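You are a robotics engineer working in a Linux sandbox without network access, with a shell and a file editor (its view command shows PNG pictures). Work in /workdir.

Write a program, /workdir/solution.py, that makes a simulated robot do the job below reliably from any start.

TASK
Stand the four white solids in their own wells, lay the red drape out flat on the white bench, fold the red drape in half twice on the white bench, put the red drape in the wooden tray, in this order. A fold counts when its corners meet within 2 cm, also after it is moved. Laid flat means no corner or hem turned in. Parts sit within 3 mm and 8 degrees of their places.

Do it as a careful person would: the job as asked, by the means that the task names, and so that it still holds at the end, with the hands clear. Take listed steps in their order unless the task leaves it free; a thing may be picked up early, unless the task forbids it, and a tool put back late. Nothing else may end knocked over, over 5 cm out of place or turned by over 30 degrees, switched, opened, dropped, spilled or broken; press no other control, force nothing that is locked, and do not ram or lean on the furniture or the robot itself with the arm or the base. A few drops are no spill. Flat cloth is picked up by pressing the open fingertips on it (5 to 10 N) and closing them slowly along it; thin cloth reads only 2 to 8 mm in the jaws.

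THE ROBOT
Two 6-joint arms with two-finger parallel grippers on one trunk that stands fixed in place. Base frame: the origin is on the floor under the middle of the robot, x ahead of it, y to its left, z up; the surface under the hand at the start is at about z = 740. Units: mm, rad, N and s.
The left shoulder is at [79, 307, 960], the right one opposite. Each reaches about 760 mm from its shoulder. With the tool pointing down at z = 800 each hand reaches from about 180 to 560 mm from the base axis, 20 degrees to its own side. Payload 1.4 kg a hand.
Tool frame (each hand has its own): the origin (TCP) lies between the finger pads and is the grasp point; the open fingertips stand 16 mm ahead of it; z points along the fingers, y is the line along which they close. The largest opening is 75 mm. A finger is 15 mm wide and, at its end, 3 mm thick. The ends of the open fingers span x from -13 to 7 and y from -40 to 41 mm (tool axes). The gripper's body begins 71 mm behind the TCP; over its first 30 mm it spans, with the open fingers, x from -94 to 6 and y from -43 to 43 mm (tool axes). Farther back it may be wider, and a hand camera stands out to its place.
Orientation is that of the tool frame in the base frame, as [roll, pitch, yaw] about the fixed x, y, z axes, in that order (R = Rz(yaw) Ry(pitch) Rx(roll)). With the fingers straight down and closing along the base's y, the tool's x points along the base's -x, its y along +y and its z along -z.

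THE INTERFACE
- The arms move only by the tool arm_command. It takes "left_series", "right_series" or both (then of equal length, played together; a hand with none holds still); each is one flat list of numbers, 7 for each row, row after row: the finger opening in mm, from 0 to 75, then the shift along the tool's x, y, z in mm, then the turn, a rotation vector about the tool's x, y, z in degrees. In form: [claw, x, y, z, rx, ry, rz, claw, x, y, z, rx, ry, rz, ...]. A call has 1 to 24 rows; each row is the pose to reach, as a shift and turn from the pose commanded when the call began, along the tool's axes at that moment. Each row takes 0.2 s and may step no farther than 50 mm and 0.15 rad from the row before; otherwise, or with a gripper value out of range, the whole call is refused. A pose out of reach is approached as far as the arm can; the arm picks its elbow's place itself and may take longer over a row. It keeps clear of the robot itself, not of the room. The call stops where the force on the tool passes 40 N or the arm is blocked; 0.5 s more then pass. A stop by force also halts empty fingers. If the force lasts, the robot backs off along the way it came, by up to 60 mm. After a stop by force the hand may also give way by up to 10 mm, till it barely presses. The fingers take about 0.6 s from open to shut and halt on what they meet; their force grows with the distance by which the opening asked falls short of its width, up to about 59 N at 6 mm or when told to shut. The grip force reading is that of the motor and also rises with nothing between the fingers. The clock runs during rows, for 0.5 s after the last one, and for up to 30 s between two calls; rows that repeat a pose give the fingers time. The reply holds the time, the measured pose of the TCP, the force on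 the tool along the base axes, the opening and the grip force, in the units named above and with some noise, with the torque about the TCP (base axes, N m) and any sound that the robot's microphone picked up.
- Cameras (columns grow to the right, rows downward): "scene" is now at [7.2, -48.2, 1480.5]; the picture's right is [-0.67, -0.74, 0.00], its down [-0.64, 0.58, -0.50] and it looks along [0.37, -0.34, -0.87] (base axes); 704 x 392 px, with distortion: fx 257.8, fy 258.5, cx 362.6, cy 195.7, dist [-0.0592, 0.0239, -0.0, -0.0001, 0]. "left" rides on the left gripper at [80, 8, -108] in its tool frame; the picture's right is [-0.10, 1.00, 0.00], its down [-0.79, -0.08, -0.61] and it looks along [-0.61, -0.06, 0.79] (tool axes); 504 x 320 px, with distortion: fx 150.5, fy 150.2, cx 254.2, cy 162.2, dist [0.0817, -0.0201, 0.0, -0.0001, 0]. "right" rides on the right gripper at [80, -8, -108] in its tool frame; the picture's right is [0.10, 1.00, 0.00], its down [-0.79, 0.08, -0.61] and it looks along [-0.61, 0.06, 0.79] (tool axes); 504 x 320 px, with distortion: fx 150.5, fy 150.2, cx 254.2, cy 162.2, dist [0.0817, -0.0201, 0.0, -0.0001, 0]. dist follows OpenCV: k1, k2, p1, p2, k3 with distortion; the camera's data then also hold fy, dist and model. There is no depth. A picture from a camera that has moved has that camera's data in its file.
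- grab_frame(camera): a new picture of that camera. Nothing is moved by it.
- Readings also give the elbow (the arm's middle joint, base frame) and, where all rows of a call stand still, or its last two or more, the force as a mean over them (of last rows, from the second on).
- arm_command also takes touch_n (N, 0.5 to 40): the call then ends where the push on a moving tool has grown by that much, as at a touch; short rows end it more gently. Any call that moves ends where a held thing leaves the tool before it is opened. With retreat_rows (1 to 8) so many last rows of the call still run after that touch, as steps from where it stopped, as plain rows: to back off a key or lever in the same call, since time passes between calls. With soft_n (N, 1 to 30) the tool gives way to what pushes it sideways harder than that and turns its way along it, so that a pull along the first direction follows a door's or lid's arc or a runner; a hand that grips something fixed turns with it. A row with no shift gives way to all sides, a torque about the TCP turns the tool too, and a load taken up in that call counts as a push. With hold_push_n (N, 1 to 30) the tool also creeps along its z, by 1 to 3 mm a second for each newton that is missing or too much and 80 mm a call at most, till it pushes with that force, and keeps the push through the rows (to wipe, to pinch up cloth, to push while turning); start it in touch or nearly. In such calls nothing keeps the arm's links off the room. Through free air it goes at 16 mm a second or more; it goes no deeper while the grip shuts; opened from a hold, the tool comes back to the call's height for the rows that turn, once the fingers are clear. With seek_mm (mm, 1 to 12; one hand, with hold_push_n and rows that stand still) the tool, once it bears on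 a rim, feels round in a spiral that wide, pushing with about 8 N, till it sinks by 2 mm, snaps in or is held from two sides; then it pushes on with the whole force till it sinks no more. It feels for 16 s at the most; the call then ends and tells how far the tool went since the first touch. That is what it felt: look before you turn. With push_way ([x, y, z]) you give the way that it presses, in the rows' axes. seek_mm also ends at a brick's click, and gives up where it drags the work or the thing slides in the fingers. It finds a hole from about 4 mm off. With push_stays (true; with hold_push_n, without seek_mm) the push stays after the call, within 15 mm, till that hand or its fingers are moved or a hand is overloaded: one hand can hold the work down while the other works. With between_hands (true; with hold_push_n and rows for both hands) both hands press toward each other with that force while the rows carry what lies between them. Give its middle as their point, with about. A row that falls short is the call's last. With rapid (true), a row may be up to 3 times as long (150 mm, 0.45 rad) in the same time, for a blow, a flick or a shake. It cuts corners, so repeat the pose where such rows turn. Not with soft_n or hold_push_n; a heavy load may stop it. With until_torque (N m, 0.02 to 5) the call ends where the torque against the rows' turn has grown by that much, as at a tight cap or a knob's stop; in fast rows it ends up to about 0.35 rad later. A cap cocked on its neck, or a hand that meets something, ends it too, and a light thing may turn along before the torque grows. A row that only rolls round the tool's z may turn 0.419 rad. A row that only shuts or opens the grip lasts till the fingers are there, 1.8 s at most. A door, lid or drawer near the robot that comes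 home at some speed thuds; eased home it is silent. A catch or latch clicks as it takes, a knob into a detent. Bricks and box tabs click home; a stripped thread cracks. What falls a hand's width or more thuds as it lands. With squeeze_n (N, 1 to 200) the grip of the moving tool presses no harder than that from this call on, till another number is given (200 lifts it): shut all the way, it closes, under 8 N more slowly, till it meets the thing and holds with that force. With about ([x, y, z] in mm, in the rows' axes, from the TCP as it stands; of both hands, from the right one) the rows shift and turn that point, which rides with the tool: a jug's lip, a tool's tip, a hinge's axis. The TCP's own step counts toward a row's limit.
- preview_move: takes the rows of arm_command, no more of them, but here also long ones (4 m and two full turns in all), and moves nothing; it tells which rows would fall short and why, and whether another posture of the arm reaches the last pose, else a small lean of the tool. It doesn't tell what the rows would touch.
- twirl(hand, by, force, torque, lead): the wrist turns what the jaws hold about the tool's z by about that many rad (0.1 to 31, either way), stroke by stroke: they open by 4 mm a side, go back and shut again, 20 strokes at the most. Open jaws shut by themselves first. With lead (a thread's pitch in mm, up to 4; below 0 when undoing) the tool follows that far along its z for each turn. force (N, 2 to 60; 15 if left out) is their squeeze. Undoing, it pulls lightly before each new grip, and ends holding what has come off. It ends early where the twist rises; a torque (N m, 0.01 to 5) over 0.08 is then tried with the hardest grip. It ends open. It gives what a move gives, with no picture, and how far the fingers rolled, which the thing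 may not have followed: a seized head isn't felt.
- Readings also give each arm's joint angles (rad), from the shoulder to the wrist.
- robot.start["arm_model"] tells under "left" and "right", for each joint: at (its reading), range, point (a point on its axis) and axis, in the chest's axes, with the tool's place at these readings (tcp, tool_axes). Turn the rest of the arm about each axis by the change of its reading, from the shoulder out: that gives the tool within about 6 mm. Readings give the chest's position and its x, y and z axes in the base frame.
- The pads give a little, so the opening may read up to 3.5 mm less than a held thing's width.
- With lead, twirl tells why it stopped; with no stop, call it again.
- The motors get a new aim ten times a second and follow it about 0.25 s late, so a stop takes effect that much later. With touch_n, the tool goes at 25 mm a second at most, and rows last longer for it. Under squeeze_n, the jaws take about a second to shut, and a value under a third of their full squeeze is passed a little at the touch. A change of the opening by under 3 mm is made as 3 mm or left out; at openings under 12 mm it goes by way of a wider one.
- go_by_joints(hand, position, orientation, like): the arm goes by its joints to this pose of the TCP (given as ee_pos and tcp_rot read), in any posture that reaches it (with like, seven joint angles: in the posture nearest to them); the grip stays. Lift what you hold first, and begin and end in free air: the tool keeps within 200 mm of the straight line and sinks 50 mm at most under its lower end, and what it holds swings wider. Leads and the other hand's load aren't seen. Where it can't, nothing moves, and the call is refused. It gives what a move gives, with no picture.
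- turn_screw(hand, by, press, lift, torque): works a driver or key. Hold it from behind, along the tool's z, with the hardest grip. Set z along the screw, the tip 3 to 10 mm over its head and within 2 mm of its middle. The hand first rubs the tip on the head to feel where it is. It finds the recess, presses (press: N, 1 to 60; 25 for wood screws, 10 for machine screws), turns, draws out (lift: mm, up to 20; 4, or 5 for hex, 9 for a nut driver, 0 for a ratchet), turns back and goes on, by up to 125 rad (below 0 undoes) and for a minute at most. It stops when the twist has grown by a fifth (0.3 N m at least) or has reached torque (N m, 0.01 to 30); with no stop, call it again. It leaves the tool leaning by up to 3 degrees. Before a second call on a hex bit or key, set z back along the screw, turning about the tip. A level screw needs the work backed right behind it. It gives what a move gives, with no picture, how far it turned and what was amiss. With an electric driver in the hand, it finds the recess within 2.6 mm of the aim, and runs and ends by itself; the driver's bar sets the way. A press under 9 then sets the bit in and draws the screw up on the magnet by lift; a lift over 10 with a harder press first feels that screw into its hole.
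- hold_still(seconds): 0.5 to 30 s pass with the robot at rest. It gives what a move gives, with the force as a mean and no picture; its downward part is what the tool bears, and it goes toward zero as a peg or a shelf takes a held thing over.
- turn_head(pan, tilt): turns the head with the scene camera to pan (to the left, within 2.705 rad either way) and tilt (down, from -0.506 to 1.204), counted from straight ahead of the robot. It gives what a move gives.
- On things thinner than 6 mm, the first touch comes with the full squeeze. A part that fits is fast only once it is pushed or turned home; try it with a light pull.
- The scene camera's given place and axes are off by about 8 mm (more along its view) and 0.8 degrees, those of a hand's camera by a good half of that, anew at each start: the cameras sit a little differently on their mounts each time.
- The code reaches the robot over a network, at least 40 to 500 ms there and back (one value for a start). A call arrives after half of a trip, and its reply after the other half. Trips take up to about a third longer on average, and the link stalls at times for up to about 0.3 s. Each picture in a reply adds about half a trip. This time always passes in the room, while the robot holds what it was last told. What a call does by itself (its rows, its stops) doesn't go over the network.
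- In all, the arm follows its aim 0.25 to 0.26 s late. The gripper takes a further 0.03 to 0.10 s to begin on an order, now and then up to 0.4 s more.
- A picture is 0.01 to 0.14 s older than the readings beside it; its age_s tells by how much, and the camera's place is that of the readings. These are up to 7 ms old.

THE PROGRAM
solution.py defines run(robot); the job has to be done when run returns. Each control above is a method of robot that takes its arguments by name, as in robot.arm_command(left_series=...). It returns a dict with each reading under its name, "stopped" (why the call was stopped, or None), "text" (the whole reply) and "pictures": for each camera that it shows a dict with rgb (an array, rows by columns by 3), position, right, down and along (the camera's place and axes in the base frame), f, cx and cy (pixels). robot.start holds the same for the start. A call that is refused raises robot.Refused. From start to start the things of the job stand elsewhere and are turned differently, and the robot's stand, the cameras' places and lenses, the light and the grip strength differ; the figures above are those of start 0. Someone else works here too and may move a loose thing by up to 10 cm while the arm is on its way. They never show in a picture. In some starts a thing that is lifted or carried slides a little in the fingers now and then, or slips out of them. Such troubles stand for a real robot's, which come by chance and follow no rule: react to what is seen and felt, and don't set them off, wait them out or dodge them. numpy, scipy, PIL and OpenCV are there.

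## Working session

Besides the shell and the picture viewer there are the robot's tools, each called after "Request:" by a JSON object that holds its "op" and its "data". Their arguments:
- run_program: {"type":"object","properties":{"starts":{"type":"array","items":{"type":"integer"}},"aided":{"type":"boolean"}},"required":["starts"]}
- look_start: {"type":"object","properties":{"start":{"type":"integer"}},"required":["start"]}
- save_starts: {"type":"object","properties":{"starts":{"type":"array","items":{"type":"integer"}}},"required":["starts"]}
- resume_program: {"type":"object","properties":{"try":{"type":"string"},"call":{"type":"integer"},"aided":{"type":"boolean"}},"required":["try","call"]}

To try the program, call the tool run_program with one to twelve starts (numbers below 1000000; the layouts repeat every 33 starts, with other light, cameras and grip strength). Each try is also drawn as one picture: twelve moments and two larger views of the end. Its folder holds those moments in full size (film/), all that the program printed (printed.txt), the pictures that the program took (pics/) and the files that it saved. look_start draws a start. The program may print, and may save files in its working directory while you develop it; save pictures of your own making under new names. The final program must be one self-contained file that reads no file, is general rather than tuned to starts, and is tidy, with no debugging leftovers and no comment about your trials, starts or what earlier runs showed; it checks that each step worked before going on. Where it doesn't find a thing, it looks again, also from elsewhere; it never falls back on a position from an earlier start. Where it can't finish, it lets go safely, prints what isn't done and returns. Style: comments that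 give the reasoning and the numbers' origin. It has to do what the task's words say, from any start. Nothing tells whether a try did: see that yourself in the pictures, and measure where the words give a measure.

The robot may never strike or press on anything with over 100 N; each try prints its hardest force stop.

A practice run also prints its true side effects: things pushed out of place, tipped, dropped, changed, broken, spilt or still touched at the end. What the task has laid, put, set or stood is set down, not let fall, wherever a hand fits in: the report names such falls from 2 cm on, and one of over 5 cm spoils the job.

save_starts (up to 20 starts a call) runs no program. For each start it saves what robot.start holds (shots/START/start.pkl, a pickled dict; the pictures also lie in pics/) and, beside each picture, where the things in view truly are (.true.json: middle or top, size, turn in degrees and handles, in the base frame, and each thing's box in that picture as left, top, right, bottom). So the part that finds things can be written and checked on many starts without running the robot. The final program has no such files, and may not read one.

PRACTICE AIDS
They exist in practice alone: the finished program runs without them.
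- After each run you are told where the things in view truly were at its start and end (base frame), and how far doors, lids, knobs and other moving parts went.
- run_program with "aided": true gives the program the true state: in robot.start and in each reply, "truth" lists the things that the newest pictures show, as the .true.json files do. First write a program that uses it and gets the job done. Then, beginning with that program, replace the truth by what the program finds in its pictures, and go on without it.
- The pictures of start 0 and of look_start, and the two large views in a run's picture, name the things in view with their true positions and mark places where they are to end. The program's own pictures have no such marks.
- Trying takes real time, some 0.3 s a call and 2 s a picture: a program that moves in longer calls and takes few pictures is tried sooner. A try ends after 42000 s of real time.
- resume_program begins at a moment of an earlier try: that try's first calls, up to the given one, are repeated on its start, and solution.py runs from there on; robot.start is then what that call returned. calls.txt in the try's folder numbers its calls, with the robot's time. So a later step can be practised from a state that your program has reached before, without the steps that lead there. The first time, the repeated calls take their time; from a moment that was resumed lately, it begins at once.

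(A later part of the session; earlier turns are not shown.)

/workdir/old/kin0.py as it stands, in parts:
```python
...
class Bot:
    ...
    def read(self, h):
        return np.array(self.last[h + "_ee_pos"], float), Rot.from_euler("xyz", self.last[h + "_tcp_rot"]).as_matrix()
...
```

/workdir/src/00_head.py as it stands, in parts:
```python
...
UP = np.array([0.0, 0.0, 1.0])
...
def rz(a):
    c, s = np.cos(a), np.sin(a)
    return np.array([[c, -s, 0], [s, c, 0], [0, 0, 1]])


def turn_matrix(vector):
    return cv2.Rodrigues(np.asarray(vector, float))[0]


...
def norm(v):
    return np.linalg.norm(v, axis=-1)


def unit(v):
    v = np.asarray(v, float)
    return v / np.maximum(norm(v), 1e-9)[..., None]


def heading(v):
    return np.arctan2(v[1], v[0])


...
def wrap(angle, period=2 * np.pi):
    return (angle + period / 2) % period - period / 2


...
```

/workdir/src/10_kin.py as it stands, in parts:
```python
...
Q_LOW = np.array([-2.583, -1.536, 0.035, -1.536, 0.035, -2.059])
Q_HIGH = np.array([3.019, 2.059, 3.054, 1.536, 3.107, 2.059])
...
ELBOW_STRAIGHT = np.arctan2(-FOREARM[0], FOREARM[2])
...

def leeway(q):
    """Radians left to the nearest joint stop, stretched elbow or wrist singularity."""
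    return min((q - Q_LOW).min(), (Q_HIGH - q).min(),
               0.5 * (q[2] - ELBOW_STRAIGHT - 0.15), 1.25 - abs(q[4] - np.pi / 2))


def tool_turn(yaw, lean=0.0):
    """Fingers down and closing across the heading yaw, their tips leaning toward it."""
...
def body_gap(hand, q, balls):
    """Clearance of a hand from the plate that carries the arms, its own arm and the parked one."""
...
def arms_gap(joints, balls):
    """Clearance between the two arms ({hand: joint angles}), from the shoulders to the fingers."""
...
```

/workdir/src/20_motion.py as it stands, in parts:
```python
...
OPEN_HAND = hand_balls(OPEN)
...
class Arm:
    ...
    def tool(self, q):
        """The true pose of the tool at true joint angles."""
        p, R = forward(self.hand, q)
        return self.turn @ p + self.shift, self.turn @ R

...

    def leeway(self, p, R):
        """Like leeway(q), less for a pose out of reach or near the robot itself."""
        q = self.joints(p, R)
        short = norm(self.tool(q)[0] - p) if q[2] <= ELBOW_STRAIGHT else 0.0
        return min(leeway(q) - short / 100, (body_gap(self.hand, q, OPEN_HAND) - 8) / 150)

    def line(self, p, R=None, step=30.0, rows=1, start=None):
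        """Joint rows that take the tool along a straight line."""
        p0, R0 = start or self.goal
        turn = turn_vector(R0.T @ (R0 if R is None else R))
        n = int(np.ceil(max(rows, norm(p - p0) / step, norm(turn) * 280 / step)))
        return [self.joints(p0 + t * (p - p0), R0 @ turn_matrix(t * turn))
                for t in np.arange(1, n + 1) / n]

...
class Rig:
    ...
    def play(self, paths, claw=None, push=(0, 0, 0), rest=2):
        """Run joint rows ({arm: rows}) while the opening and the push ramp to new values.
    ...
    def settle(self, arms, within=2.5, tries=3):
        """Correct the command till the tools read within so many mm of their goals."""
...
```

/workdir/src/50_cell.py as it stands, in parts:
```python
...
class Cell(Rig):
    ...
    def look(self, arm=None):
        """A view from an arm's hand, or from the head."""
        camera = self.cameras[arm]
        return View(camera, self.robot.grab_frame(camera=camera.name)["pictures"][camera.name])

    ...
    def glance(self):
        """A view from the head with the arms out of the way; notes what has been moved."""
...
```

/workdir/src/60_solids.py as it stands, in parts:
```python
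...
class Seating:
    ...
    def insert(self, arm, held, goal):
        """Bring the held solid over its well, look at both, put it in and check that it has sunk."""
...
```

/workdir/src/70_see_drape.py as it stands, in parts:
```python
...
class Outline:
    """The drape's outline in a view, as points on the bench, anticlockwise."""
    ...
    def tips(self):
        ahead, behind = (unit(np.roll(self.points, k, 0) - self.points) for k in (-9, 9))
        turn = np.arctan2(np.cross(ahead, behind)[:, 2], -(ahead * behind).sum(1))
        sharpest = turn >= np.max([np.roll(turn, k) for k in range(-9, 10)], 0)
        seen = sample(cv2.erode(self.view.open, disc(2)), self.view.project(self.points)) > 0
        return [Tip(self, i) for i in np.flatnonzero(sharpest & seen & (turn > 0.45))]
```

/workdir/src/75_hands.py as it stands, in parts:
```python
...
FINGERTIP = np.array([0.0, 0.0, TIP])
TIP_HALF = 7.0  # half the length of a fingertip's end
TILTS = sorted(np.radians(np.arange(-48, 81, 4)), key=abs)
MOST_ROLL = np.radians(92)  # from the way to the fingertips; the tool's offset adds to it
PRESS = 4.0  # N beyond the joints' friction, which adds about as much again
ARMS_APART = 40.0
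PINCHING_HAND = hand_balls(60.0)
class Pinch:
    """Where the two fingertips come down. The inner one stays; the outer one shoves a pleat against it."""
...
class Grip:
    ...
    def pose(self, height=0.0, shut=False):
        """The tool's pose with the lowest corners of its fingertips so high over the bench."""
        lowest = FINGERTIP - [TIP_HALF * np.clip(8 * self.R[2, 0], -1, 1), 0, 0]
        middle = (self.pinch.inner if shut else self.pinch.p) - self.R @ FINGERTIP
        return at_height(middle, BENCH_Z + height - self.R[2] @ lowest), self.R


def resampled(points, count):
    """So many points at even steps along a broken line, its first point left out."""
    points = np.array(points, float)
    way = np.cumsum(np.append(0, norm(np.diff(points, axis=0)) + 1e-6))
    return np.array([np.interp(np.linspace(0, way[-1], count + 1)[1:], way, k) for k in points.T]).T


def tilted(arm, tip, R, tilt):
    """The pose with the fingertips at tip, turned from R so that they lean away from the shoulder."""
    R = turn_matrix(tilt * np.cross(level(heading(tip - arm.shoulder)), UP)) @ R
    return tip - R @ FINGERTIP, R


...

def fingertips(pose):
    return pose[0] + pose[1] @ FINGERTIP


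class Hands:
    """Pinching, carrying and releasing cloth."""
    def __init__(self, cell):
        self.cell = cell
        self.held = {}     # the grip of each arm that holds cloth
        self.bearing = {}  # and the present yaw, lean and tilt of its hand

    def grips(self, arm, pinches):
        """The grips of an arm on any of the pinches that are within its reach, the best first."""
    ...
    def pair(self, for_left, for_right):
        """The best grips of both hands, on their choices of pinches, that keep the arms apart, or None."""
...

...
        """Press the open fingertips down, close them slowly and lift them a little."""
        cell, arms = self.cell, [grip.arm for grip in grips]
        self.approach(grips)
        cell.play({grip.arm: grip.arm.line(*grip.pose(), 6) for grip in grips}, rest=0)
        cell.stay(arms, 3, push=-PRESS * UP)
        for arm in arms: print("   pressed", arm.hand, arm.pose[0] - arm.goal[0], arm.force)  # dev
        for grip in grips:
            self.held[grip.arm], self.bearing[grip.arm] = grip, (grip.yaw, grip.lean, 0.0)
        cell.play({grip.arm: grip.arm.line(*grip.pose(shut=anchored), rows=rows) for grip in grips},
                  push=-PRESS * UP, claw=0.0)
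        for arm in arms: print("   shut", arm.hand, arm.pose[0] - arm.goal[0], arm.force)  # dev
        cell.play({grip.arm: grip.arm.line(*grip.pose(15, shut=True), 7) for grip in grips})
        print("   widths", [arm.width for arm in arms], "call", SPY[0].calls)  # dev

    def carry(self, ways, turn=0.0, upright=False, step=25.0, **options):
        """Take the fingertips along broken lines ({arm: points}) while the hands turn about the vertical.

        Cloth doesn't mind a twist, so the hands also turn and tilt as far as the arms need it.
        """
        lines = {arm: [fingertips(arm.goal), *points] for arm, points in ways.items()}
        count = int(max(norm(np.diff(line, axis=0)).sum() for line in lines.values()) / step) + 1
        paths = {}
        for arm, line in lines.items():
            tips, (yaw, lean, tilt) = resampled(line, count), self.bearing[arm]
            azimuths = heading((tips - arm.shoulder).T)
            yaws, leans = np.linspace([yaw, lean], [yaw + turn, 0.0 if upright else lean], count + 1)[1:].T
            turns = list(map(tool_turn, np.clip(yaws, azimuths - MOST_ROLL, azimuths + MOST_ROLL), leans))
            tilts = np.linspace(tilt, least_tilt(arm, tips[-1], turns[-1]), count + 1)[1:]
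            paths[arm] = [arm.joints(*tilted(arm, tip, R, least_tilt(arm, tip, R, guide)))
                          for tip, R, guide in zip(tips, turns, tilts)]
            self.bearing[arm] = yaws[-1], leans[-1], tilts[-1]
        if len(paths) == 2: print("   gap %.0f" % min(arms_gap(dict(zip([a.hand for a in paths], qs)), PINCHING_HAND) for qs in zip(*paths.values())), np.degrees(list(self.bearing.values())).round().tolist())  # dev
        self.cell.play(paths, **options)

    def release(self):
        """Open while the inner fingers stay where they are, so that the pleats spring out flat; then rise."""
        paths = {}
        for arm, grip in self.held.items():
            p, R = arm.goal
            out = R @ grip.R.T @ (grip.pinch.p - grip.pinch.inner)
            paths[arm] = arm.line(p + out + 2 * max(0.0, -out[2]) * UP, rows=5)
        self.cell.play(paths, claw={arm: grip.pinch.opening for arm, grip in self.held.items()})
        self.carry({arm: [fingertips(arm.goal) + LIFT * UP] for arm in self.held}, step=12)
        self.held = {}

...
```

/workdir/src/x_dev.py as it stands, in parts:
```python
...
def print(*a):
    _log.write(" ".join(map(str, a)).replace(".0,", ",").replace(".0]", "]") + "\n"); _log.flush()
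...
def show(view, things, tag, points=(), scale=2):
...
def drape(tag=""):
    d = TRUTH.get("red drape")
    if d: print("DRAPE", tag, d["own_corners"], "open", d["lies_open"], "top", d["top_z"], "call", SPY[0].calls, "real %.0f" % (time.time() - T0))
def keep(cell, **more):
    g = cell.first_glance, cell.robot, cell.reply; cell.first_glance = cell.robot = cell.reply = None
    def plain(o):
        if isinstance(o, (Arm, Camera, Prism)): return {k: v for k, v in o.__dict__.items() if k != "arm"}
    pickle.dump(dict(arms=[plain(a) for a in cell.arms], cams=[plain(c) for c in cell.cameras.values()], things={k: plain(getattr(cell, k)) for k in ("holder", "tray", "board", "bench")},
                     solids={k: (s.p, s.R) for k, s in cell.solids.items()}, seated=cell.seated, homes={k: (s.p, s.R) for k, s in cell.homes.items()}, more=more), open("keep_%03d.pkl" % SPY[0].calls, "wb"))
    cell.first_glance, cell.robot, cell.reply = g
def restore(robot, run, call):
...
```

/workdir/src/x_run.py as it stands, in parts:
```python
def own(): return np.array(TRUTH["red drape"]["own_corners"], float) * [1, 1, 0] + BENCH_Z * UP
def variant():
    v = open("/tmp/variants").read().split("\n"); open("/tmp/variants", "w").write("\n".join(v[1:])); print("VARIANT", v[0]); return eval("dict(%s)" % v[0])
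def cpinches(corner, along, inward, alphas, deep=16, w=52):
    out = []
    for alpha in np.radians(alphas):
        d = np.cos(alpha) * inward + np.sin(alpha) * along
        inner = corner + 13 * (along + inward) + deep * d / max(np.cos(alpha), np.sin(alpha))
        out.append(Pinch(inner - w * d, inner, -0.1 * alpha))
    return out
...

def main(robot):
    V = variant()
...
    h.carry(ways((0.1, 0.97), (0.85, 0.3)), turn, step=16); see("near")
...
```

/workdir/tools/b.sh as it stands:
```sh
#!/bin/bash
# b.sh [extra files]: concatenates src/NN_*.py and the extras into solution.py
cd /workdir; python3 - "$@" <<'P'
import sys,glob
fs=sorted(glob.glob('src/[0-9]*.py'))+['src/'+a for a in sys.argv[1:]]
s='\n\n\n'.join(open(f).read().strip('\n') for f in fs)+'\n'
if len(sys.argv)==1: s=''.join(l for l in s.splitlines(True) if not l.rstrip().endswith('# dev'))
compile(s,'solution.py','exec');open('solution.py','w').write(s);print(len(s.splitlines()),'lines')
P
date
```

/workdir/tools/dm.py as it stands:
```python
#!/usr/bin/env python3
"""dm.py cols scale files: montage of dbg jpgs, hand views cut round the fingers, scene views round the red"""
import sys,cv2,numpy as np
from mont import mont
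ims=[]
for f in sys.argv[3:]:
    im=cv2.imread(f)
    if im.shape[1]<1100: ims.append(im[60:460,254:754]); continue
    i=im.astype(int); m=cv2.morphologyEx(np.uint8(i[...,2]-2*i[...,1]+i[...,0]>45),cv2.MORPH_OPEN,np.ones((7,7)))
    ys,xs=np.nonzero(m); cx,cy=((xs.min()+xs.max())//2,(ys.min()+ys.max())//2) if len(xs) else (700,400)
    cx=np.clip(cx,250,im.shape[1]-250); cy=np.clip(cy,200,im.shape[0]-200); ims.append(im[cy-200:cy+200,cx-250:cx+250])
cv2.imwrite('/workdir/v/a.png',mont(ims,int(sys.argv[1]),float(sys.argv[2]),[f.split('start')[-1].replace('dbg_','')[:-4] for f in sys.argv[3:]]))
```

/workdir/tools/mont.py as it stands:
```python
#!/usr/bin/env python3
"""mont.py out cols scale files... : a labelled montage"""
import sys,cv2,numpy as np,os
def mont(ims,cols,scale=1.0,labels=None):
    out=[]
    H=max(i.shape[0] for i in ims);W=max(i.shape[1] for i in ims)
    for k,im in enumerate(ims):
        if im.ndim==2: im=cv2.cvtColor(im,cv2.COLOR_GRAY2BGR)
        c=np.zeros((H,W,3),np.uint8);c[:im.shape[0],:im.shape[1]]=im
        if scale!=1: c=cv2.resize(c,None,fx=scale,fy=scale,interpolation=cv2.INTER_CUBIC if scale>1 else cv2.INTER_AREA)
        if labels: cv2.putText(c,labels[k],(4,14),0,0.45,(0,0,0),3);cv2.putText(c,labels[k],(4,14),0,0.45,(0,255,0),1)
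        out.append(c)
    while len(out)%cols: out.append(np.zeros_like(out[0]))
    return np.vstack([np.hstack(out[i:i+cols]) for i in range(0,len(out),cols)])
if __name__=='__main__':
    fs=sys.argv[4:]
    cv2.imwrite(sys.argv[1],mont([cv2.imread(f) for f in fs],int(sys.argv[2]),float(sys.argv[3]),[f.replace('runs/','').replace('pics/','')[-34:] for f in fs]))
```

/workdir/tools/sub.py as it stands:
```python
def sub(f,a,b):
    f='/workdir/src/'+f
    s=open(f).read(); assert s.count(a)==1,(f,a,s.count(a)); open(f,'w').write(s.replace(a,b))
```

View /workdir/v/a.png

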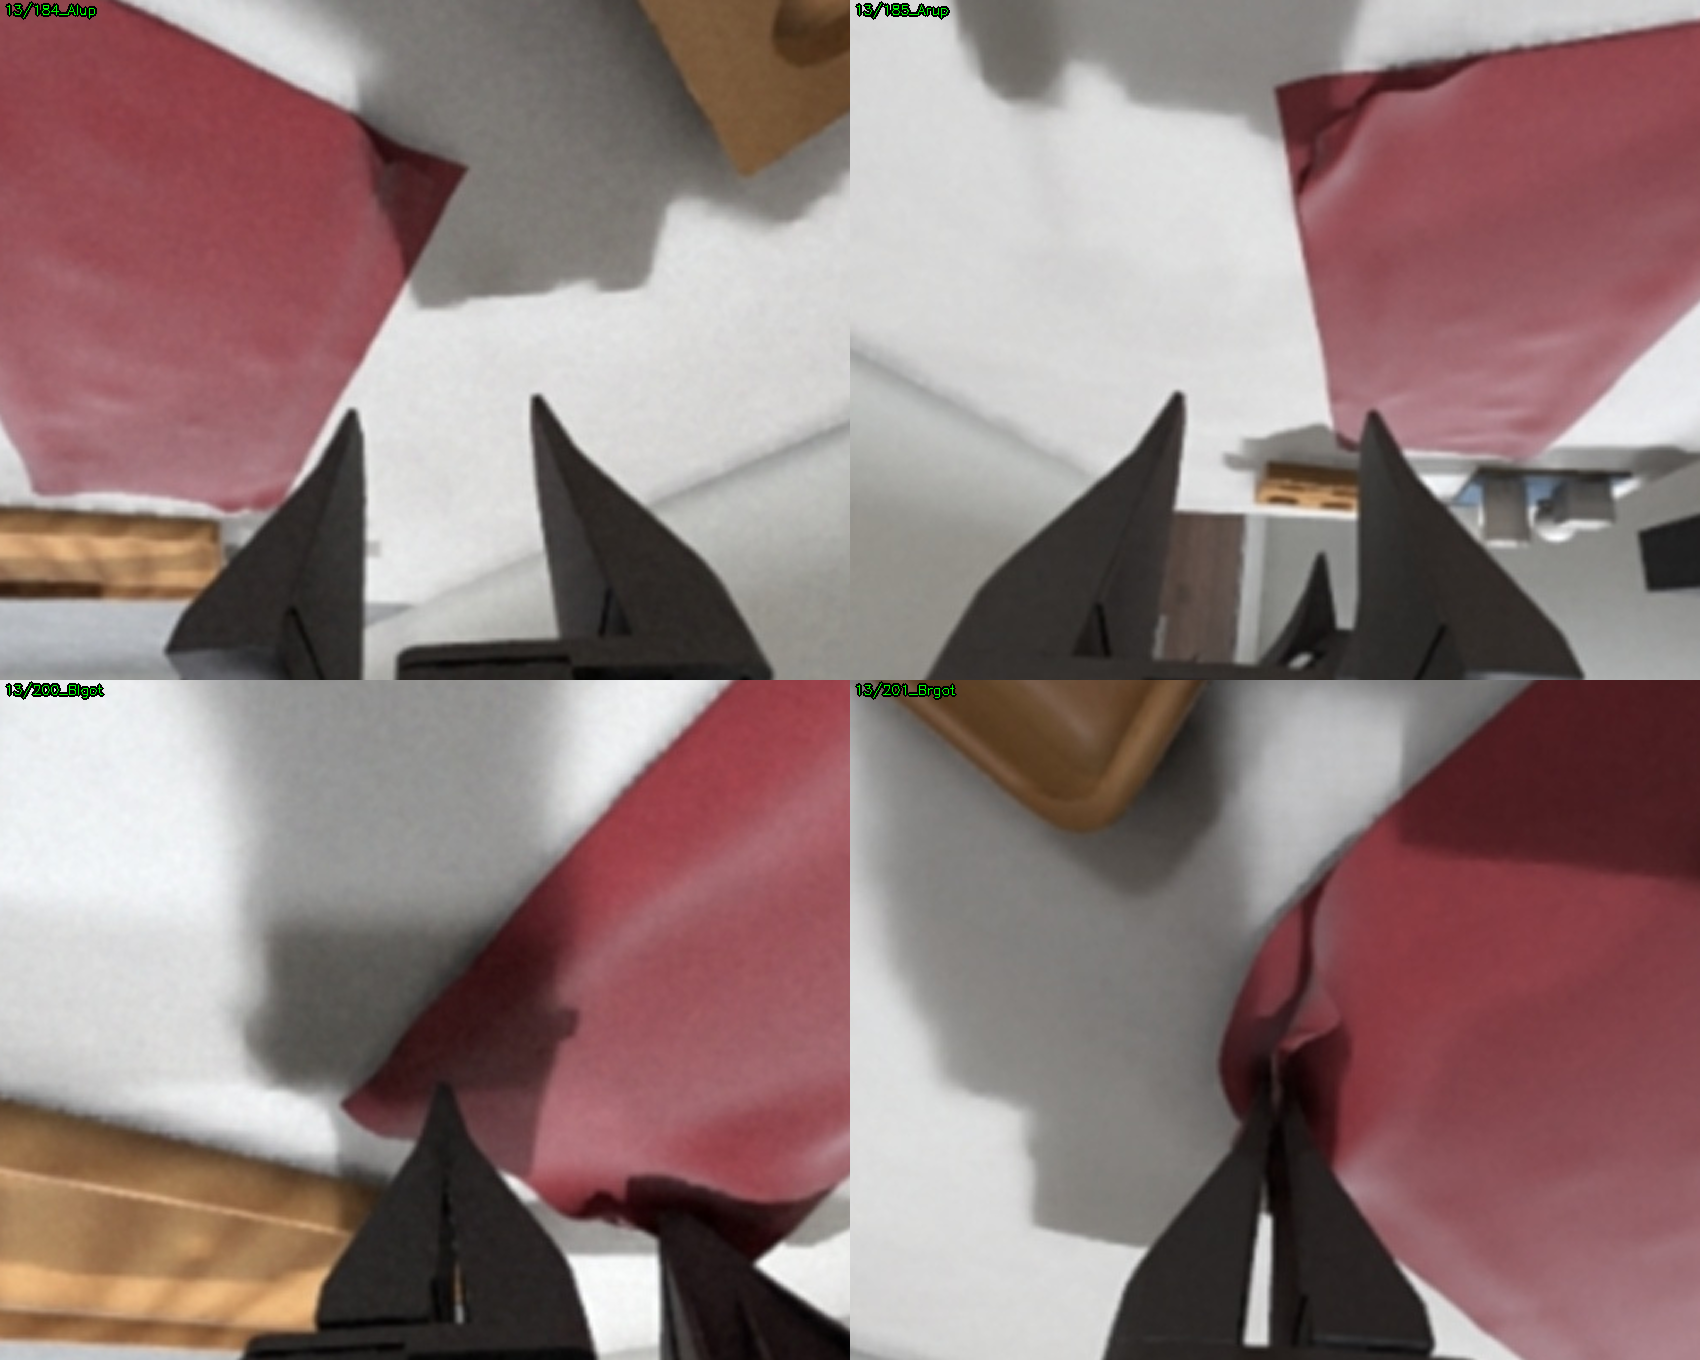

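```bash
cd /workdir; sed -n '149,152p;187,189p' runs/031_start13/calls.txt | cut -c1-100; python3 - <<'E'
import sys; sys.path.insert(0,'tools')
from sub import sub
sub('75_hands.py','def pinch(self, grips, rows=10):','def pinch(self, grips, rows=10, anchored=True):')
sub('75_hands.py','grip.arm.line(*grip.pose(shut=True), rows=rows)','grip.arm.line(*grip.pose(shut=anchored), rows=rows)')
s=open('src/x_run.py').read()
s=s[:s.index('def main')]+'''
def main(robot):
    V = variant()
    c, more = restore(robot, "031_start13", 188); h = Hands(c); L, R = c.arms
    c.look(); o = own(); inward = unit(o[0] + o[1] - o[2] - o[3]); far = (o[2] + o[3]) / 2; back = np.cross(UP, inward)
    ia, ii = V["inset"]; inner = far + ia * back + ii * inward
    g = max(h.grips(a, [Pinch(inner - V["w"] * inward, inner)])[0] for a in [R]); arm = g.arm; print(np.degrees([g.yaw, g.lean]), g.merit)
    def see(t, arms=(None, arm)):
        for a in arms: show(c.look(a), [], (a.hand[0] if a else "s") + t)
        drape(t); print("     tips", fingertips(arm.pose), arm.width)
    h.pinch([g], anchored=V["anch"]); see("got")
    def ways(*st): return {arm: [far + ia * back + (x + 30) * inward + (hz - ii) * UP for x, hz in st]}
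    h.carry(ways((100, 230), (80, 425), (-15, 415)), step=20, rest=6); see("hang")
    h.carry(ways((30, 380), (200, 200)), step=16); see("mid")
    o = own(); lo = (o[0] + o[1]) / 2
    t = min(Outline(c.look()).tips(), key=lambda t: norm(t.p - lo)); print("tip", t.p, t.hems, t.cornerness)
    new = unit(rz(np.pi / 4) @ (t.hems[0] + t.hems[1])); new = max([rz(k * np.pi / 2) @ new for k in range(4)], key=lambda d: d @ inward)
    turn = wrap(heading(new) - heading(inward)); inward = new; back = np.cross(UP, inward); print("turn", np.degrees(turn))
    def ways(*st): return {arm: [lo + ia * back + (197 - r * (207 - ii)) * inward + max(16, hz * (197 - ii)) * UP for r, hz in st]}
    h.carry(ways((0.1, 0.97), (0.85, 0.3)), turn, step=16); see("near")
    o = own(); lo = (o[0] + o[1]) / 2
    h.carry(ways((1, 0)), step=8); c.settle([arm]); see("over")
    h.release(); see("up", [arm])
    show(c.glance(), [], "B"); c.heap = None; drape("B"); keep(c)
'''
open('src/x_run.py','w').write(s)
E
cat > /tmp/variants <<'E'
inset=(95, 32), w=56, anch=True
E
tools/b.sh x_dev.py x_run.py
```

```text
149 357.0 s arm_command
150 357.1 s grab_frame
151 357.3 s grab_frame
152 362.9 s arm_command
187 418.8 s arm_command
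188 418.9 s grab_frame
189 424.6 s arm_command
2076 lines
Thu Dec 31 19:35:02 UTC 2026
```

Request:
{"op": "resume_program", "data": {"try": "031_start13", "call": 188, "aided": true}}

```text
start 13: the program ran to its end; ended at 469 s after 32 calls; force stops 0; side effects: drape tray was pushed out of place; picture: runs/032_start13/film.png
truly, at the start (base frame, mm): wooden holder middle [520.0, 469.0, 752.0], turned -16.0 degrees; white cube middle [220.0, 420.0, 770.0], turned -90.0 degrees; white cylinder middle [300.0, 421.0, 783.0], turned -90.0 degrees; white six-sided prism middle [321.0, 556.0, 776.0], turned -94.0 degrees; white ball middle [219.0, 504.0, 774.0], turned -90.0 degrees; red drape middle [450.0, 168.0, 758.0], its own corners [[489.0, 214.0, 741.0], [359.0, 281.0, 741.0], [456.0, 122.0, 743.0], [552.0, 99.0, 741.0]], 24% lying open; drape tray top [337.0, -213.0, 745.0], turned -81.0 degrees; parts board middle [259.0, 462.0, 747.0], turned -90.0 degrees; wooden tray middle [337.0, -213.0, 754.0], turned -81.0 degrees
truly, at the end (base frame, mm): wooden holder middle [520.0, 469.0, 752.0], turned -16.0 degrees; white cube middle [220.0, 420.0, 770.0], turned -90.0 degrees; white cylinder middle [300.0, 421.0, 783.0], turned -90.0 degrees; white six-sided prism middle [321.0, 556.0, 776.0], turned -94.0 degrees; white ball middle [219.0, 504.0, 774.0], turned -90.0 degrees; red drape middle [394.0, 55.0, 754.0], its own corners [[460.0, 45.0, 741.0], [492.0, -47.0, 744.0], [411.0, 76.0, 742.0], [421.0, 67.0, 743.0]], 22% lying open; white bench top [496.0, 140.0, 740.0], turned 90.0 degrees; drape tray top [339.0, -268.0, 745.0], turned -81.0 degrees; parts board middle [259.0, 462.0, 747.0], turned -90.0 degrees
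```

```bash
cd /workdir && d=$(ls -d runs/* | tail -1); echo $d; cat $d/log.txt; python3 tools/dm.py 4 0.85 $d/dbg*.jpg
```

```text
runs/032_start13
VARIANT inset=(95, 32), w=56, anch=True
[1.9 0. ] 0.43238938366432883
   pressed right [-4.6 -2.2 -2.8] [-3.  -3.5  8. ]
   shut right [-1.6 -6.6 -2.6] [-5.6 -6.2  5.5]
   widths [4.8] call 197
DRAPE got [[474, 315, 747], [487, 321, 741], [494, -67, 746], [485, -56, 752]] open 0.47 top 775.0 call 199 real 135
     tips [400.3 -28.7 756.9] 4.8
DRAPE hang [[467, -28, 765], [469, -65, 749], [372, -80, 1083], [397, -90, 1107]] open 0.09 top 1142.0 call 203 real 159
     tips [ 395.6  -48.2 1116.9] 4.8
DRAPE mid [[457, 44, 741], [493, -37, 744], [401, 106, 854], [416, 114, 872]] open 0.22 top 918.0 call 206 real 173
     tips [391.7 163.2 899.8] 4.8
tip [492.2 -37.5 741.5] (array([0.1, 1. , 0. ]), array([-1. ,  0.2, -0. ])) 0.10060876022752699
turn -10.07564221903936
DRAPE near [[457, 44, 741], [491, -40, 743], [417, 72, 744], [422, 76, 744]] open 0.21 top 801.0 call 210 real 186
     tips [386.8  61.4 783.8] 4.4
DRAPE over [[460, 45, 741], [492, -47, 744], [411, 76, 742], [421, 66, 742]] open 0.22 top 784.0 call 214 real 197
     tips [384.4  35.8 757. ] 4.4
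DRAPE up [[460, 45, 741], [492, -47, 744], [411, 76, 742], [421, 67, 743]] open 0.22 top 783.0 call 217 real 207
     tips [377.5   6.8 851.1] 56.4
   refind holder 0.88 vs truth [-2.3  5.   2.5] tilt 0/0
   refind tray 0.90 vs truth [ 0.1 -0.1  2.3] tilt 0/0
DRAPE B [[460, 45, 741], [492, -47, 744], [411, 76, 742], [421, 67, 743]] open 0.22 top 783.0 call 220 real 210
real 210
```

View /workdir/v/a.png

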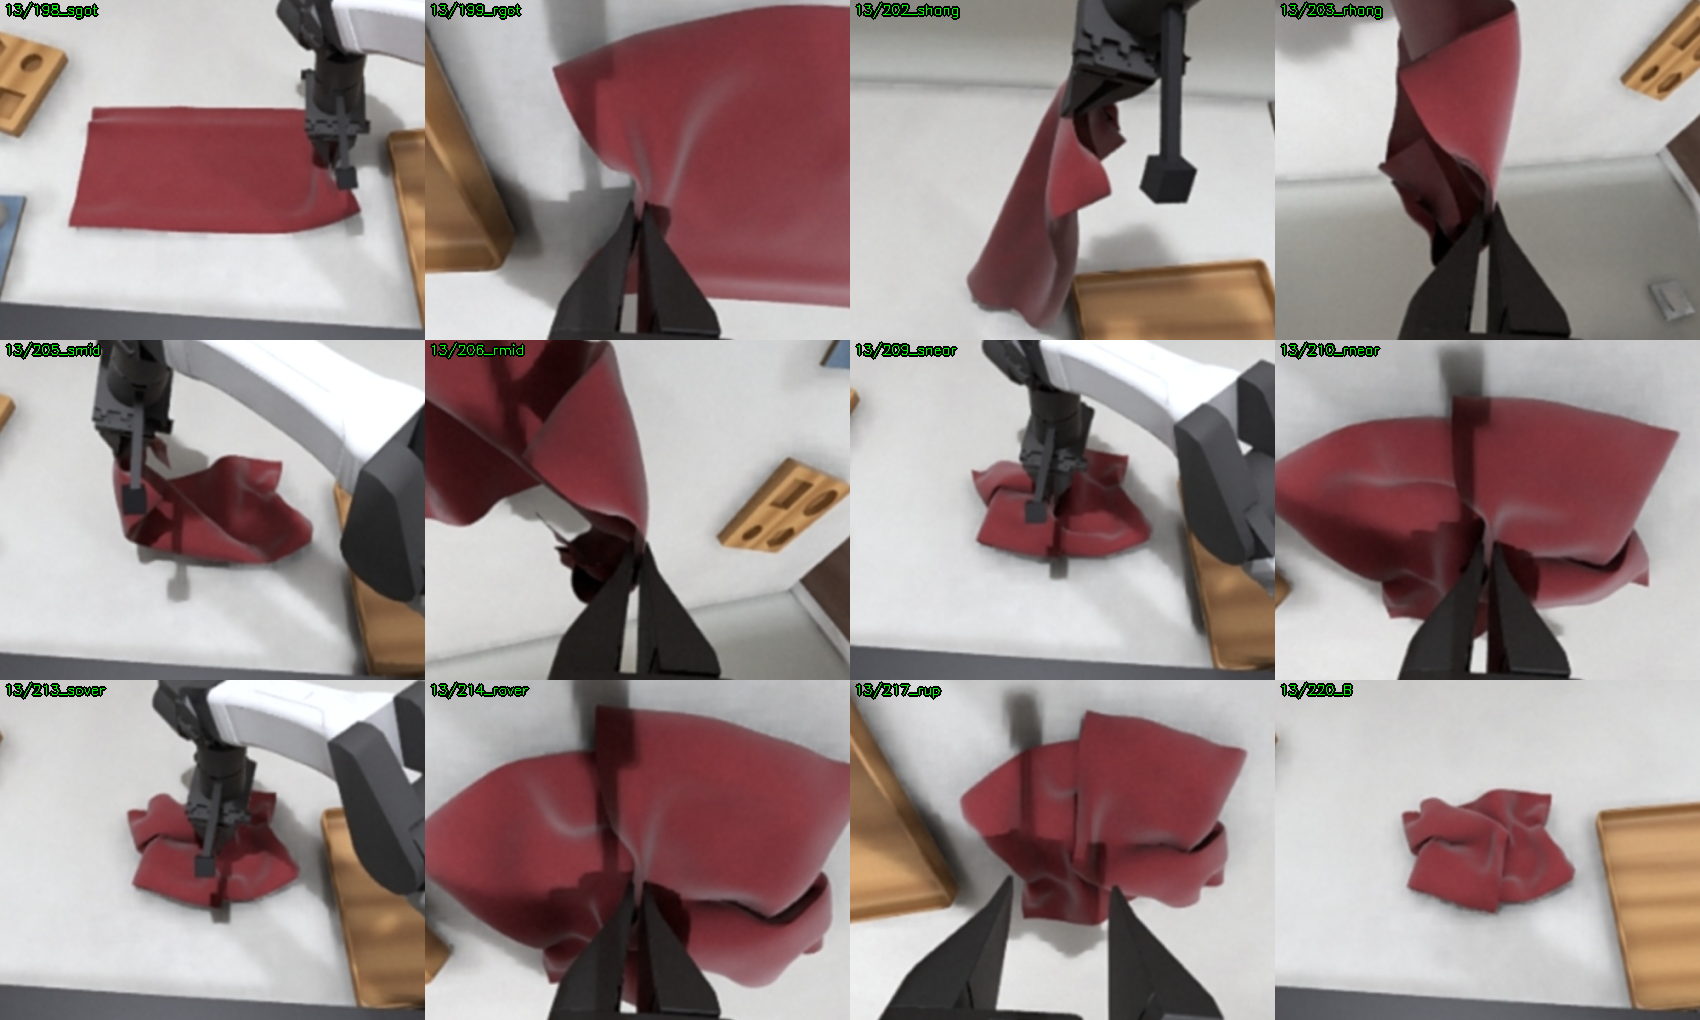

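```bash
cd /workdir; grep -n "leeway(" src/[1-8]*.py | grep -v "\.leeway("
python3 - <<'E'
import sys; sys.path.insert(0,'tools')
from sub import sub
sub('10_kin.py','''def leeway(q):
    """Radians left to the nearest joint stop, stretched elbow or wrist singularity."""
    return min((q - Q_LOW).min(), (Q_HIGH - q).min(),
               0.5 * (q[2] - ELBOW_STRAIGHT - 0.15), 1.25 - abs(q[4] - np.pi / 2))


''','')
sub('20_motion.py','''    def leeway(self, p, R):
        """Like leeway(q), less for a pose out of reach or near the robot itself."""
        q = self.joints(p, R)
        short = norm(self.tool(q)[0] - p) if q[2] <= ELBOW_STRAIGHT else 0.0
        return min(leeway(q) - short / 100, (body_gap(self.hand, q, OPEN_HAND) - 8) / 150)
''','''    def leeways(self, p, R):
        """About the radians left to the joint stops, a stretched elbow, a singular wrist and the robot itself."""
        q = self.joints(p, R)
        short = norm(self.tool(q)[0] - p) if q[2] <= ELBOW_STRAIGHT else 0.0
        return np.append(np.minimum(q - Q_LOW, Q_HIGH - q),
                         [0.5 * (q[2] - ELBOW_STRAIGHT - 0.15) - short / 100, 1.25 - abs(q[4] - np.pi / 2),
                          (body_gap(self.hand, q, OPEN_HAND) - 8) / 150])

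    def leeway(self, p, R):
        return self.leeways(p, R).min()
''')
s=open('src/75_hands.py').read()
a=s.index('def tilted('); b=s.index('def fingertips(')
s=s[:a]+'''def give_way(wishes, tilts):
    """Tilt hands about their fingertips ({arm: (place, turn)}) no more than reach and the other arm demand.

    The search begins at tilts, a rotation vector for each hand. Gives the new
    tilts, the joint angles by hand, and by how much the worst margin falls short.
    """
    def poses(x):
        turns = [turn_matrix(tilt) @ R for tilt, (_, R) in zip(x.reshape(-1, 3), wishes.values())]
        return {arm: (tip - R @ FINGERTIP, R) for R, (arm, (tip, _)) in zip(turns, wishes.items())}

    def joints(x):
        return {arm.hand: arm.joints(*pose) for arm, pose in poses(x).items()}

    def lacks(x):
        margins = [arm.leeways(*pose) - 0.1 for arm, pose in poses(x).items()]
        if len(wishes) == 2:
            margins.append([(arms_gap(joints(x), PINCHING_HAND) - ARMS_APART) / 150])
        return np.maximum(-np.concatenate(margins), 0)

    def residuals(x):
        # A twist about the vertical wrinkles the cloth more than a tilt does.
        return np.concatenate([x * np.tile([1, 1, 1.5], len(wishes)), 0.7 * (x - tilts), 15 * lacks(x)])

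    if tilts.any() or lacks(tilts).any():
        tilts = least_squares(lambda x: residuals(x - 1), tilts + 1, diff_step=2e-3, ftol=1e-2, xtol=1e-3,
                              x_scale=0.1, max_nfev=25).x.round(3) - 1
    return tilts, joints(tilts), lacks(tilts).max()


'''+s[b:]
a=s.index('        paths = {}\n        for arm, line in lines.items():'); b=s.index('    def release(')
s=s[:a]+'''        wishes = []
        for arm, line in lines.items():
            tips, (yaw, lean) = resampled(line, count), self.bearing[arm]
            azimuths = heading((tips - arm.shoulder).T)
            self.bearing[arm] = yaw + turn, 0.0 if upright else lean
            yaws, leans = np.linspace([yaw, lean], self.bearing[arm], count + 1)[1:].T
            wishes.append(zip(tips, map(tool_turn, np.clip(yaws, azimuths - MOST_ROLL, azimuths + MOST_ROLL), leans)))
        paths = {arm: [] for arm in ways}
        worst, t0 = 0, time.time()  # dev
        for row in zip(*wishes):
            tilts, joints, _ = give_way(dict(zip(ways, row)), np.concatenate([self.tilt[arm] for arm in ways]))
            worst = max(worst, _)  # dev
            for arm, tilt in zip(ways, tilts.reshape(-1, 3)):
                self.tilt[arm] = tilt
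                paths[arm].append(joints[arm.hand])
        if tilts.any(): print("   lack %.2f" % worst, np.degrees(tilts).round(), "%.1f s" % (time.time() - t0))  # dev
        self.cell.play(paths, **options)

'''+s[b:]
s=s.replace("self.bearing = {}  # and the present yaw, lean and tilt of its hand","self.bearing = {}  # the yaw and lean that are wished for its hand\n        self.tilt = {}     # and how that has given way")
s=s.replace("self.held[grip.arm], self.bearing[grip.arm] = grip, (grip.yaw, grip.lean, 0.0)","self.held[grip.arm], self.bearing[grip.arm], self.tilt[grip.arm] = grip, (grip.yaw, grip.lean), np.zeros(3)")
s=s.replace("TILTS = sorted(np.radians(np.arange(-48, 81, 4)), key=abs)\n","")
open('src/75_hands.py','w').write(s)
s=open('src/x_run.py').read()
s=s[:s.index('def cpinches')]+'''
def main(robot):
    V = variant()
    c, more = restore(robot, "031_start13", 188); h = Hands(c); L, R = c.arms
    c.look(); o = own(); inward = unit(o[0] + o[1] - o[2] - o[3]); far = (o[2] + o[3]) / 2; back = np.cross(UP, inward)
    ia, ii = dict(zip((R, L), V["ia"])), V["ii"]
    grips = h.pair(*[[Pinch(far + ia[a] * back + (ii - V["w"]) * inward, far + ia[a] * back + ii * inward)] for a in c.arms])
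    print([(np.degrees([g.yaw, g.lean]).round(), round(g.merit, 2)) for g in grips])
    def see(t, arms=(None, L, R)):
        for a in arms: show(c.look(a), [], (a.hand[0] if a else "s") + t)
        drape(t); print("     tips", *[fingertips(a.pose) for a in c.arms], [a.width for a in c.arms])
    h.pinch(grips, anchored=V["anch"]); see("got", c.arms)
    def ways(*st): return {a: [far + (ia[a] + 20) * back + (x + 20) * inward + (hz - ii) * UP for x, hz in st] for a in c.arms}
    h.carry(ways((100, 230), (80, 425), (-15, 415)), step=20, rest=6); see("hang", [None])
    h.carry(ways((30, 380), (200, 200)), step=16); see("mid")
    o = own(); lo = (o[0] + o[1]) / 2
    t = min(Outline(c.look()).tips(), key=lambda t: norm(t.p - lo)); print("tip", t.p, t.hems, t.cornerness)
    new = unit(rz(np.pi / 4) @ (t.hems[0] + t.hems[1])); new = max([rz(k * np.pi / 2) @ new for k in range(4)], key=lambda d: d @ inward)
    if t.cornerness < 0.5: new = inward
    turn = wrap(heading(new) - heading(inward)); inward = new; back = np.cross(UP, inward); print("turn", np.degrees(turn))
    def ways(*st): return {a: [lo + ia[a] * back + (197 - r * (207 - ii)) * inward + max(18, hz * (197 - ii)) * UP for r, hz in st] for a in c.arms}
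    h.carry(ways((0.1, 0.97), (0.85, 0.3)), turn, step=16); see("near")
    o = own(); lo = (o[0] + o[1]) / 2
    h.carry(ways((1, 0)), step=8); c.settle(c.arms); see("over", c.arms)
    h.release()
    show(c.glance(), [], "B"); c.heap = None; drape("B"); keep(c)
'''
open('src/x_run.py','w').write(s)
E
cat > /tmp/variants <<'E'
ia=(20, 165), ii=32, w=56, anch=True
E
tools/b.sh x_dev.py x_run.py
```

```text
src/10_kin.py:65:def leeway(q):
src/20_motion.py:70:    def leeway(self, p, R):
src/20_motion.py:71:        """Like leeway(q), less for a pose out of reach or near the robot itself."""
src/20_motion.py:74:        return min(leeway(q) - short / 100, (body_gap(self.hand, q, OPEN_HAND) - 8) / 150)
2067 lines
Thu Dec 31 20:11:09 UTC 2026
```

Request:
{"op": "resume_program", "data": {"try": "031_start13", "call": 188, "aided": true}}

```text
start 13: the program ran to its end; ended at 419 s after 1 calls; force stops 0; side effects: drape tray was pushed out of place; picture: runs/033_start13/film.png
truly, at the start (base frame, mm): wooden holder middle [520.0, 469.0, 752.0], turned -16.0 degrees; white cube middle [220.0, 420.0, 770.0], turned -90.0 degrees; white cylinder middle [300.0, 421.0, 783.0], turned -90.0 degrees; white six-sided prism middle [321.0, 556.0, 776.0], turned -94.0 degrees; white ball middle [219.0, 504.0, 774.0], turned -90.0 degrees; red drape middle [450.0, 168.0, 758.0], its own corners [[489.0, 214.0, 741.0], [359.0, 281.0, 741.0], [456.0, 122.0, 743.0], [552.0, 99.0, 741.0]], 24% lying open; drape tray top [337.0, -213.0, 745.0], turned -81.0 degrees; parts board middle [259.0, 462.0, 747.0], turned -90.0 degrees; wooden tray middle [337.0, -213.0, 754.0], turned -81.0 degrees
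truly, at the end (base frame, mm): wooden holder middle [520.0, 469.0, 752.0], turned -16.0 degrees; white cube middle [220.0, 420.0, 770.0], turned -90.0 degrees; white cylinder middle [300.0, 421.0, 783.0], turned -90.0 degrees; white six-sided prism middle [321.0, 556.0, 776.0], turned -94.0 degrees; white ball middle [219.0, 504.0, 774.0], turned -90.0 degrees; red drape middle [401.0, 128.0, 742.0], its own corners [[477.0, 321.0, 747.0], [489.0, 327.0, 741.0], [502.0, -63.0, 741.0], [489.0, -53.0, 750.0]], 50% lying open; white bench top [496.0, 140.0, 740.0], turned 90.0 degrees; drape tray top [339.0, -268.0, 745.0], turned -81.0 degrees; parts board middle [259.0, 462.0, 747.0], turned -90.0 degrees
```

```bash
cd /workdir && d=$(ls -d runs/* | tail -1); echo $d; cat $d/log.txt; python3 tools/dm.py 4 0.85 $d/dbg*.jpg
```

```text
runs/033_start13
VARIANT ia=(20, 165), ii=32, w=56, anch=True
Traceback (most recent call last):
  File "solution.py", line 2015, in run
    try: main(Spy(robot))
         ~~~~^^^^^^^^^^^^
  File "solution.py", line 2049, in main
    print([(np.degrees([g.yaw, g.lean]).round(), round(g.merit, 2)) for g in grips])
                                                                             ^^^^^
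TypeError: 'NoneType' object is not iterable

real 1
[ WARN:0@0.007] global loadsave.cpp:275 findDecoder imread_('runs/033_start13/dbg*.jpg'): can't open/read file: check file path/integrity
Traceback (most recent call last):
  File "/workdir/tools/dm.py", line 8, in <module>
    if im.shape[1]<1100: ims.append(im[60:460,254:754]); continue
       ^^^^^^^^
AttributeError: 'NoneType' object has no attribute 'shape'
```

View /workdir/v/a.png

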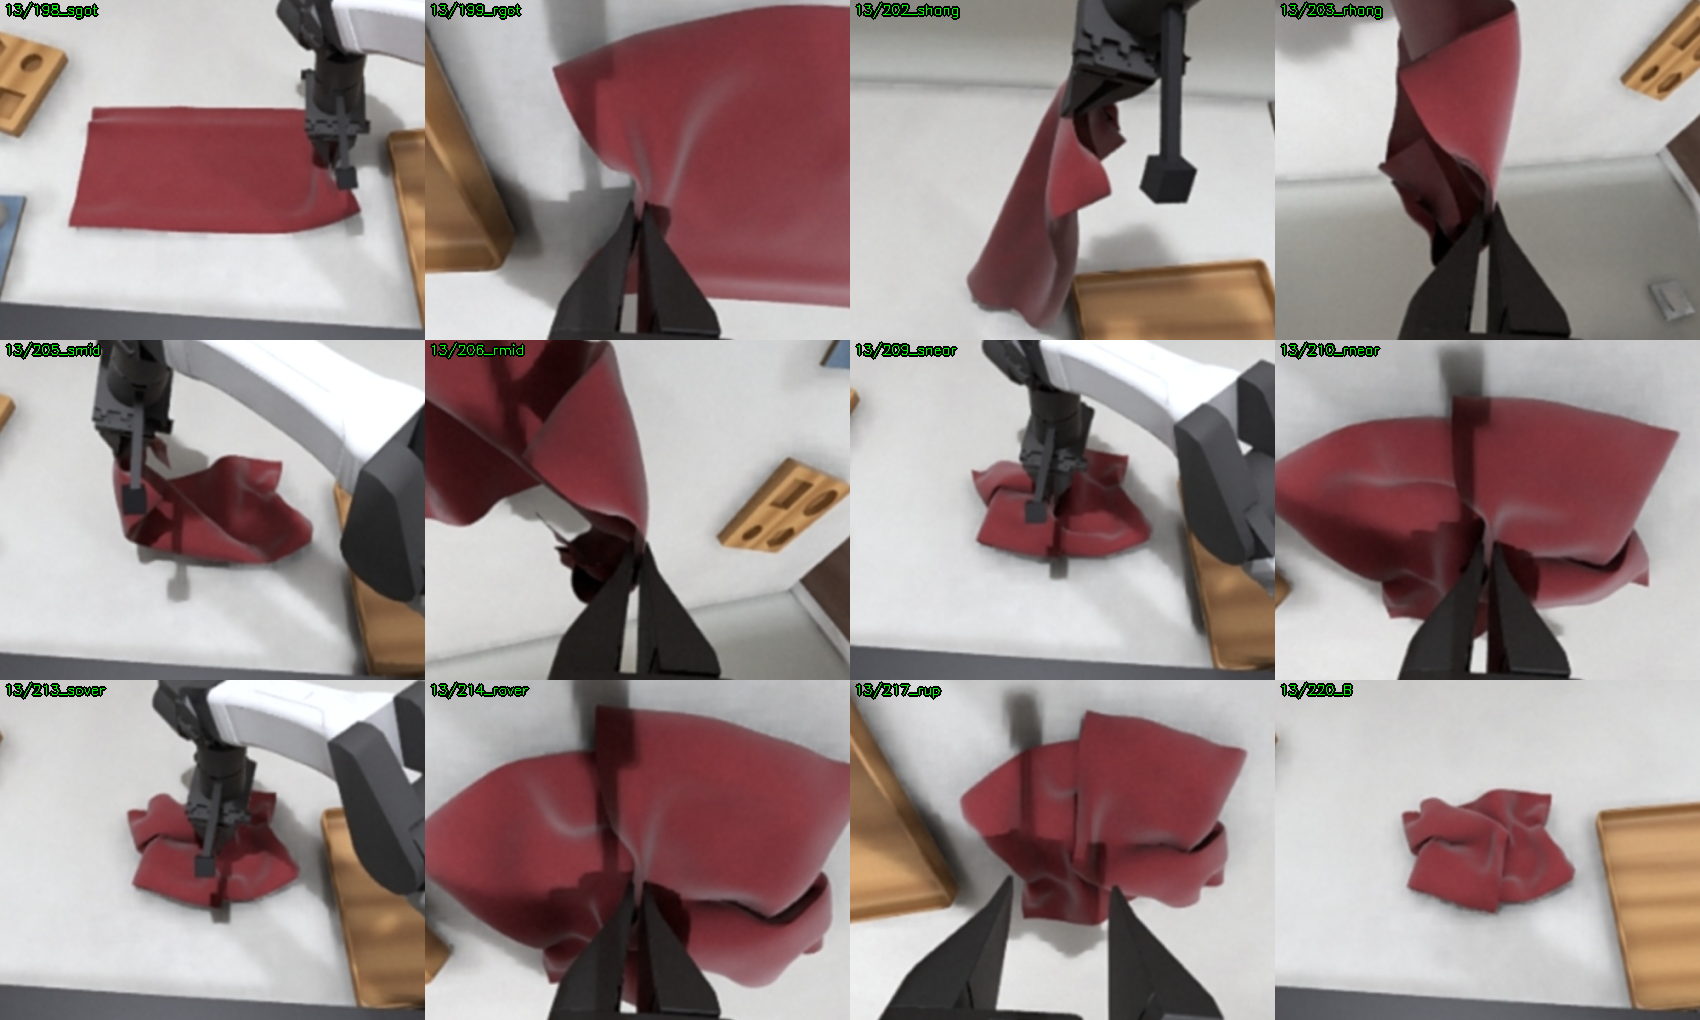

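```bash
cd /workdir; cat tools/lib.py /tmp/pl.py; cat > /tmp/pairmap.py <<'E'
import time
exec(open('/tmp/pl.py').read().split("if __name__")[0]) if False else None
E
```

```text
"""Loads the src modules for offline work."""
import glob,pickle,sys,json,time
sys.path.insert(0,'/workdir/tools')
from mont import mont
for _f in sorted(glob.glob('/workdir/src/[0-9]*.py')): exec(compile(open(_f).read(),_f,'exec'))
np.set_printoptions(precision=2,suppress=True,linewidth=170)
def bgr(v,scale=1):
    im=(np.clip(v.colour[...,::-1]*215,0,255)).astype(np.uint8)
    return cv2.resize(im,None,fx=scale,fy=scale,interpolation=cv2.INTER_CUBIC) if scale!=1 else im.copy()
def dots(im,uv,scale=1,col=(0,255,0),r=1):
    for u in np.asarray(uv).reshape(-1,2):
        if abs(u).max()<5000: cv2.circle(im,tuple(int(round(16*((x+.5)*scale-.5))) for x in u),int(16*r),col,-1,cv2.LINE_AA,4)
    return im
def load_survey(f):
    st,out=pickle.load(open(f,'rb'))
    arms={h:Arm(h,st) for h in SIDE};cams={h:Camera(h,st,arms.get(h)) for h in ('scene','left','right')}
    V=[];T={t['name']:t for t in st['truth']}
    for o in out:
        if o['cam'] in arms: arms[o['cam']].drag=o['drag'];arms[o['cam']].width=75
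        V.append(View(cams[o['cam']],o['pic']));T.update(o['truth'])
    return V,T,arms,cams

SHAPES={s.name:s for s in (CUBE,HEXAGON,CYLINDER,BALL,HOLDER,TRAY,BOARD)}
def show(*a,**k): pass
def miss(*a): return ''
def load_dbg(f):
    d=pickle.load(open(f,'rb')); v=View.__new__(View); v.__dict__.update(d['view']); v.colour=v.colour.astype(np.float32); v.grey=v.colour.mean(2)
    return v,[SHAPES[n].at(p,R) for n,p,R in d['things'] if n in SHAPES],d['points'],d['truth']
exec(open('/workdir/tools/lib.py').read())
class R0: pass
def truth(s):
    th={}
    for c in ('scene','right','left'):
        for t in json.load(open(f'shots/{s}/pics/000_{c}.true.json'))['things']: th[t['name']]=t
    return th
def cell_of(s):
    r=R0(); r.start=pickle.load(open(f'shots/{s}/start.pkl','rb')); c=Cell(r); T=truth(s)
    f=lambda sh,n: sh.at(at_height(T[n]['centre'],sh.p[2]),rz(np.radians(T[n]['yaw']))) if n in T else None
    c.holder,c.tray,c.board=f(HOLDER,'wooden holder'),f(TRAY,'wooden tray'),f(BOARD,'parts board')
    b=T.get('white bench',dict(top=[496,190,740],yaw=90)); c.bench=BENCH.at(b['top'],rz(np.radians(b['yaw']-90)))
    c.heap=Prism('heap',24,230,70).at(at_height(T['red drape']['centre'],775))
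    for sh in SOLIDS:
        t=T.get('white '+sh.name)
        if t: c.solids[sh.name]=sh.at(t['centre'],rz(np.radians(t['yaw']))@rx(np.radians(t['tilt'] if sh is not BALL else 0)))
    return c
if __name__=='__main__':
  for s in range(33):
    c=cell_of(s); S=Seating(c); out=[]; t0=time.time()
    for sh in SOLIDS:
        g=seated_pose(sh,c.holder)
        put=max(S.easiest(a,g,l,10)[0] for a in c.arms for l in ([0] if sh is BALL else LEANS[11:]))
        if sh.name in c.solids:
            e,a,l,st,en=S.plan(c.solids[sh.name],g); out.append('%s %5.2f/%5.2f %s%3d'%(sh.name[:3],e,put,a.hand[0],np.degrees(l)))
        else: out.append('%s   -  /%5.2f     '%(sh.name[:3],put))
        c.solids[sh.name]=g
    print('%2d'%s,' | '.join(out),'%.0fs'%(time.time()-t0))
```

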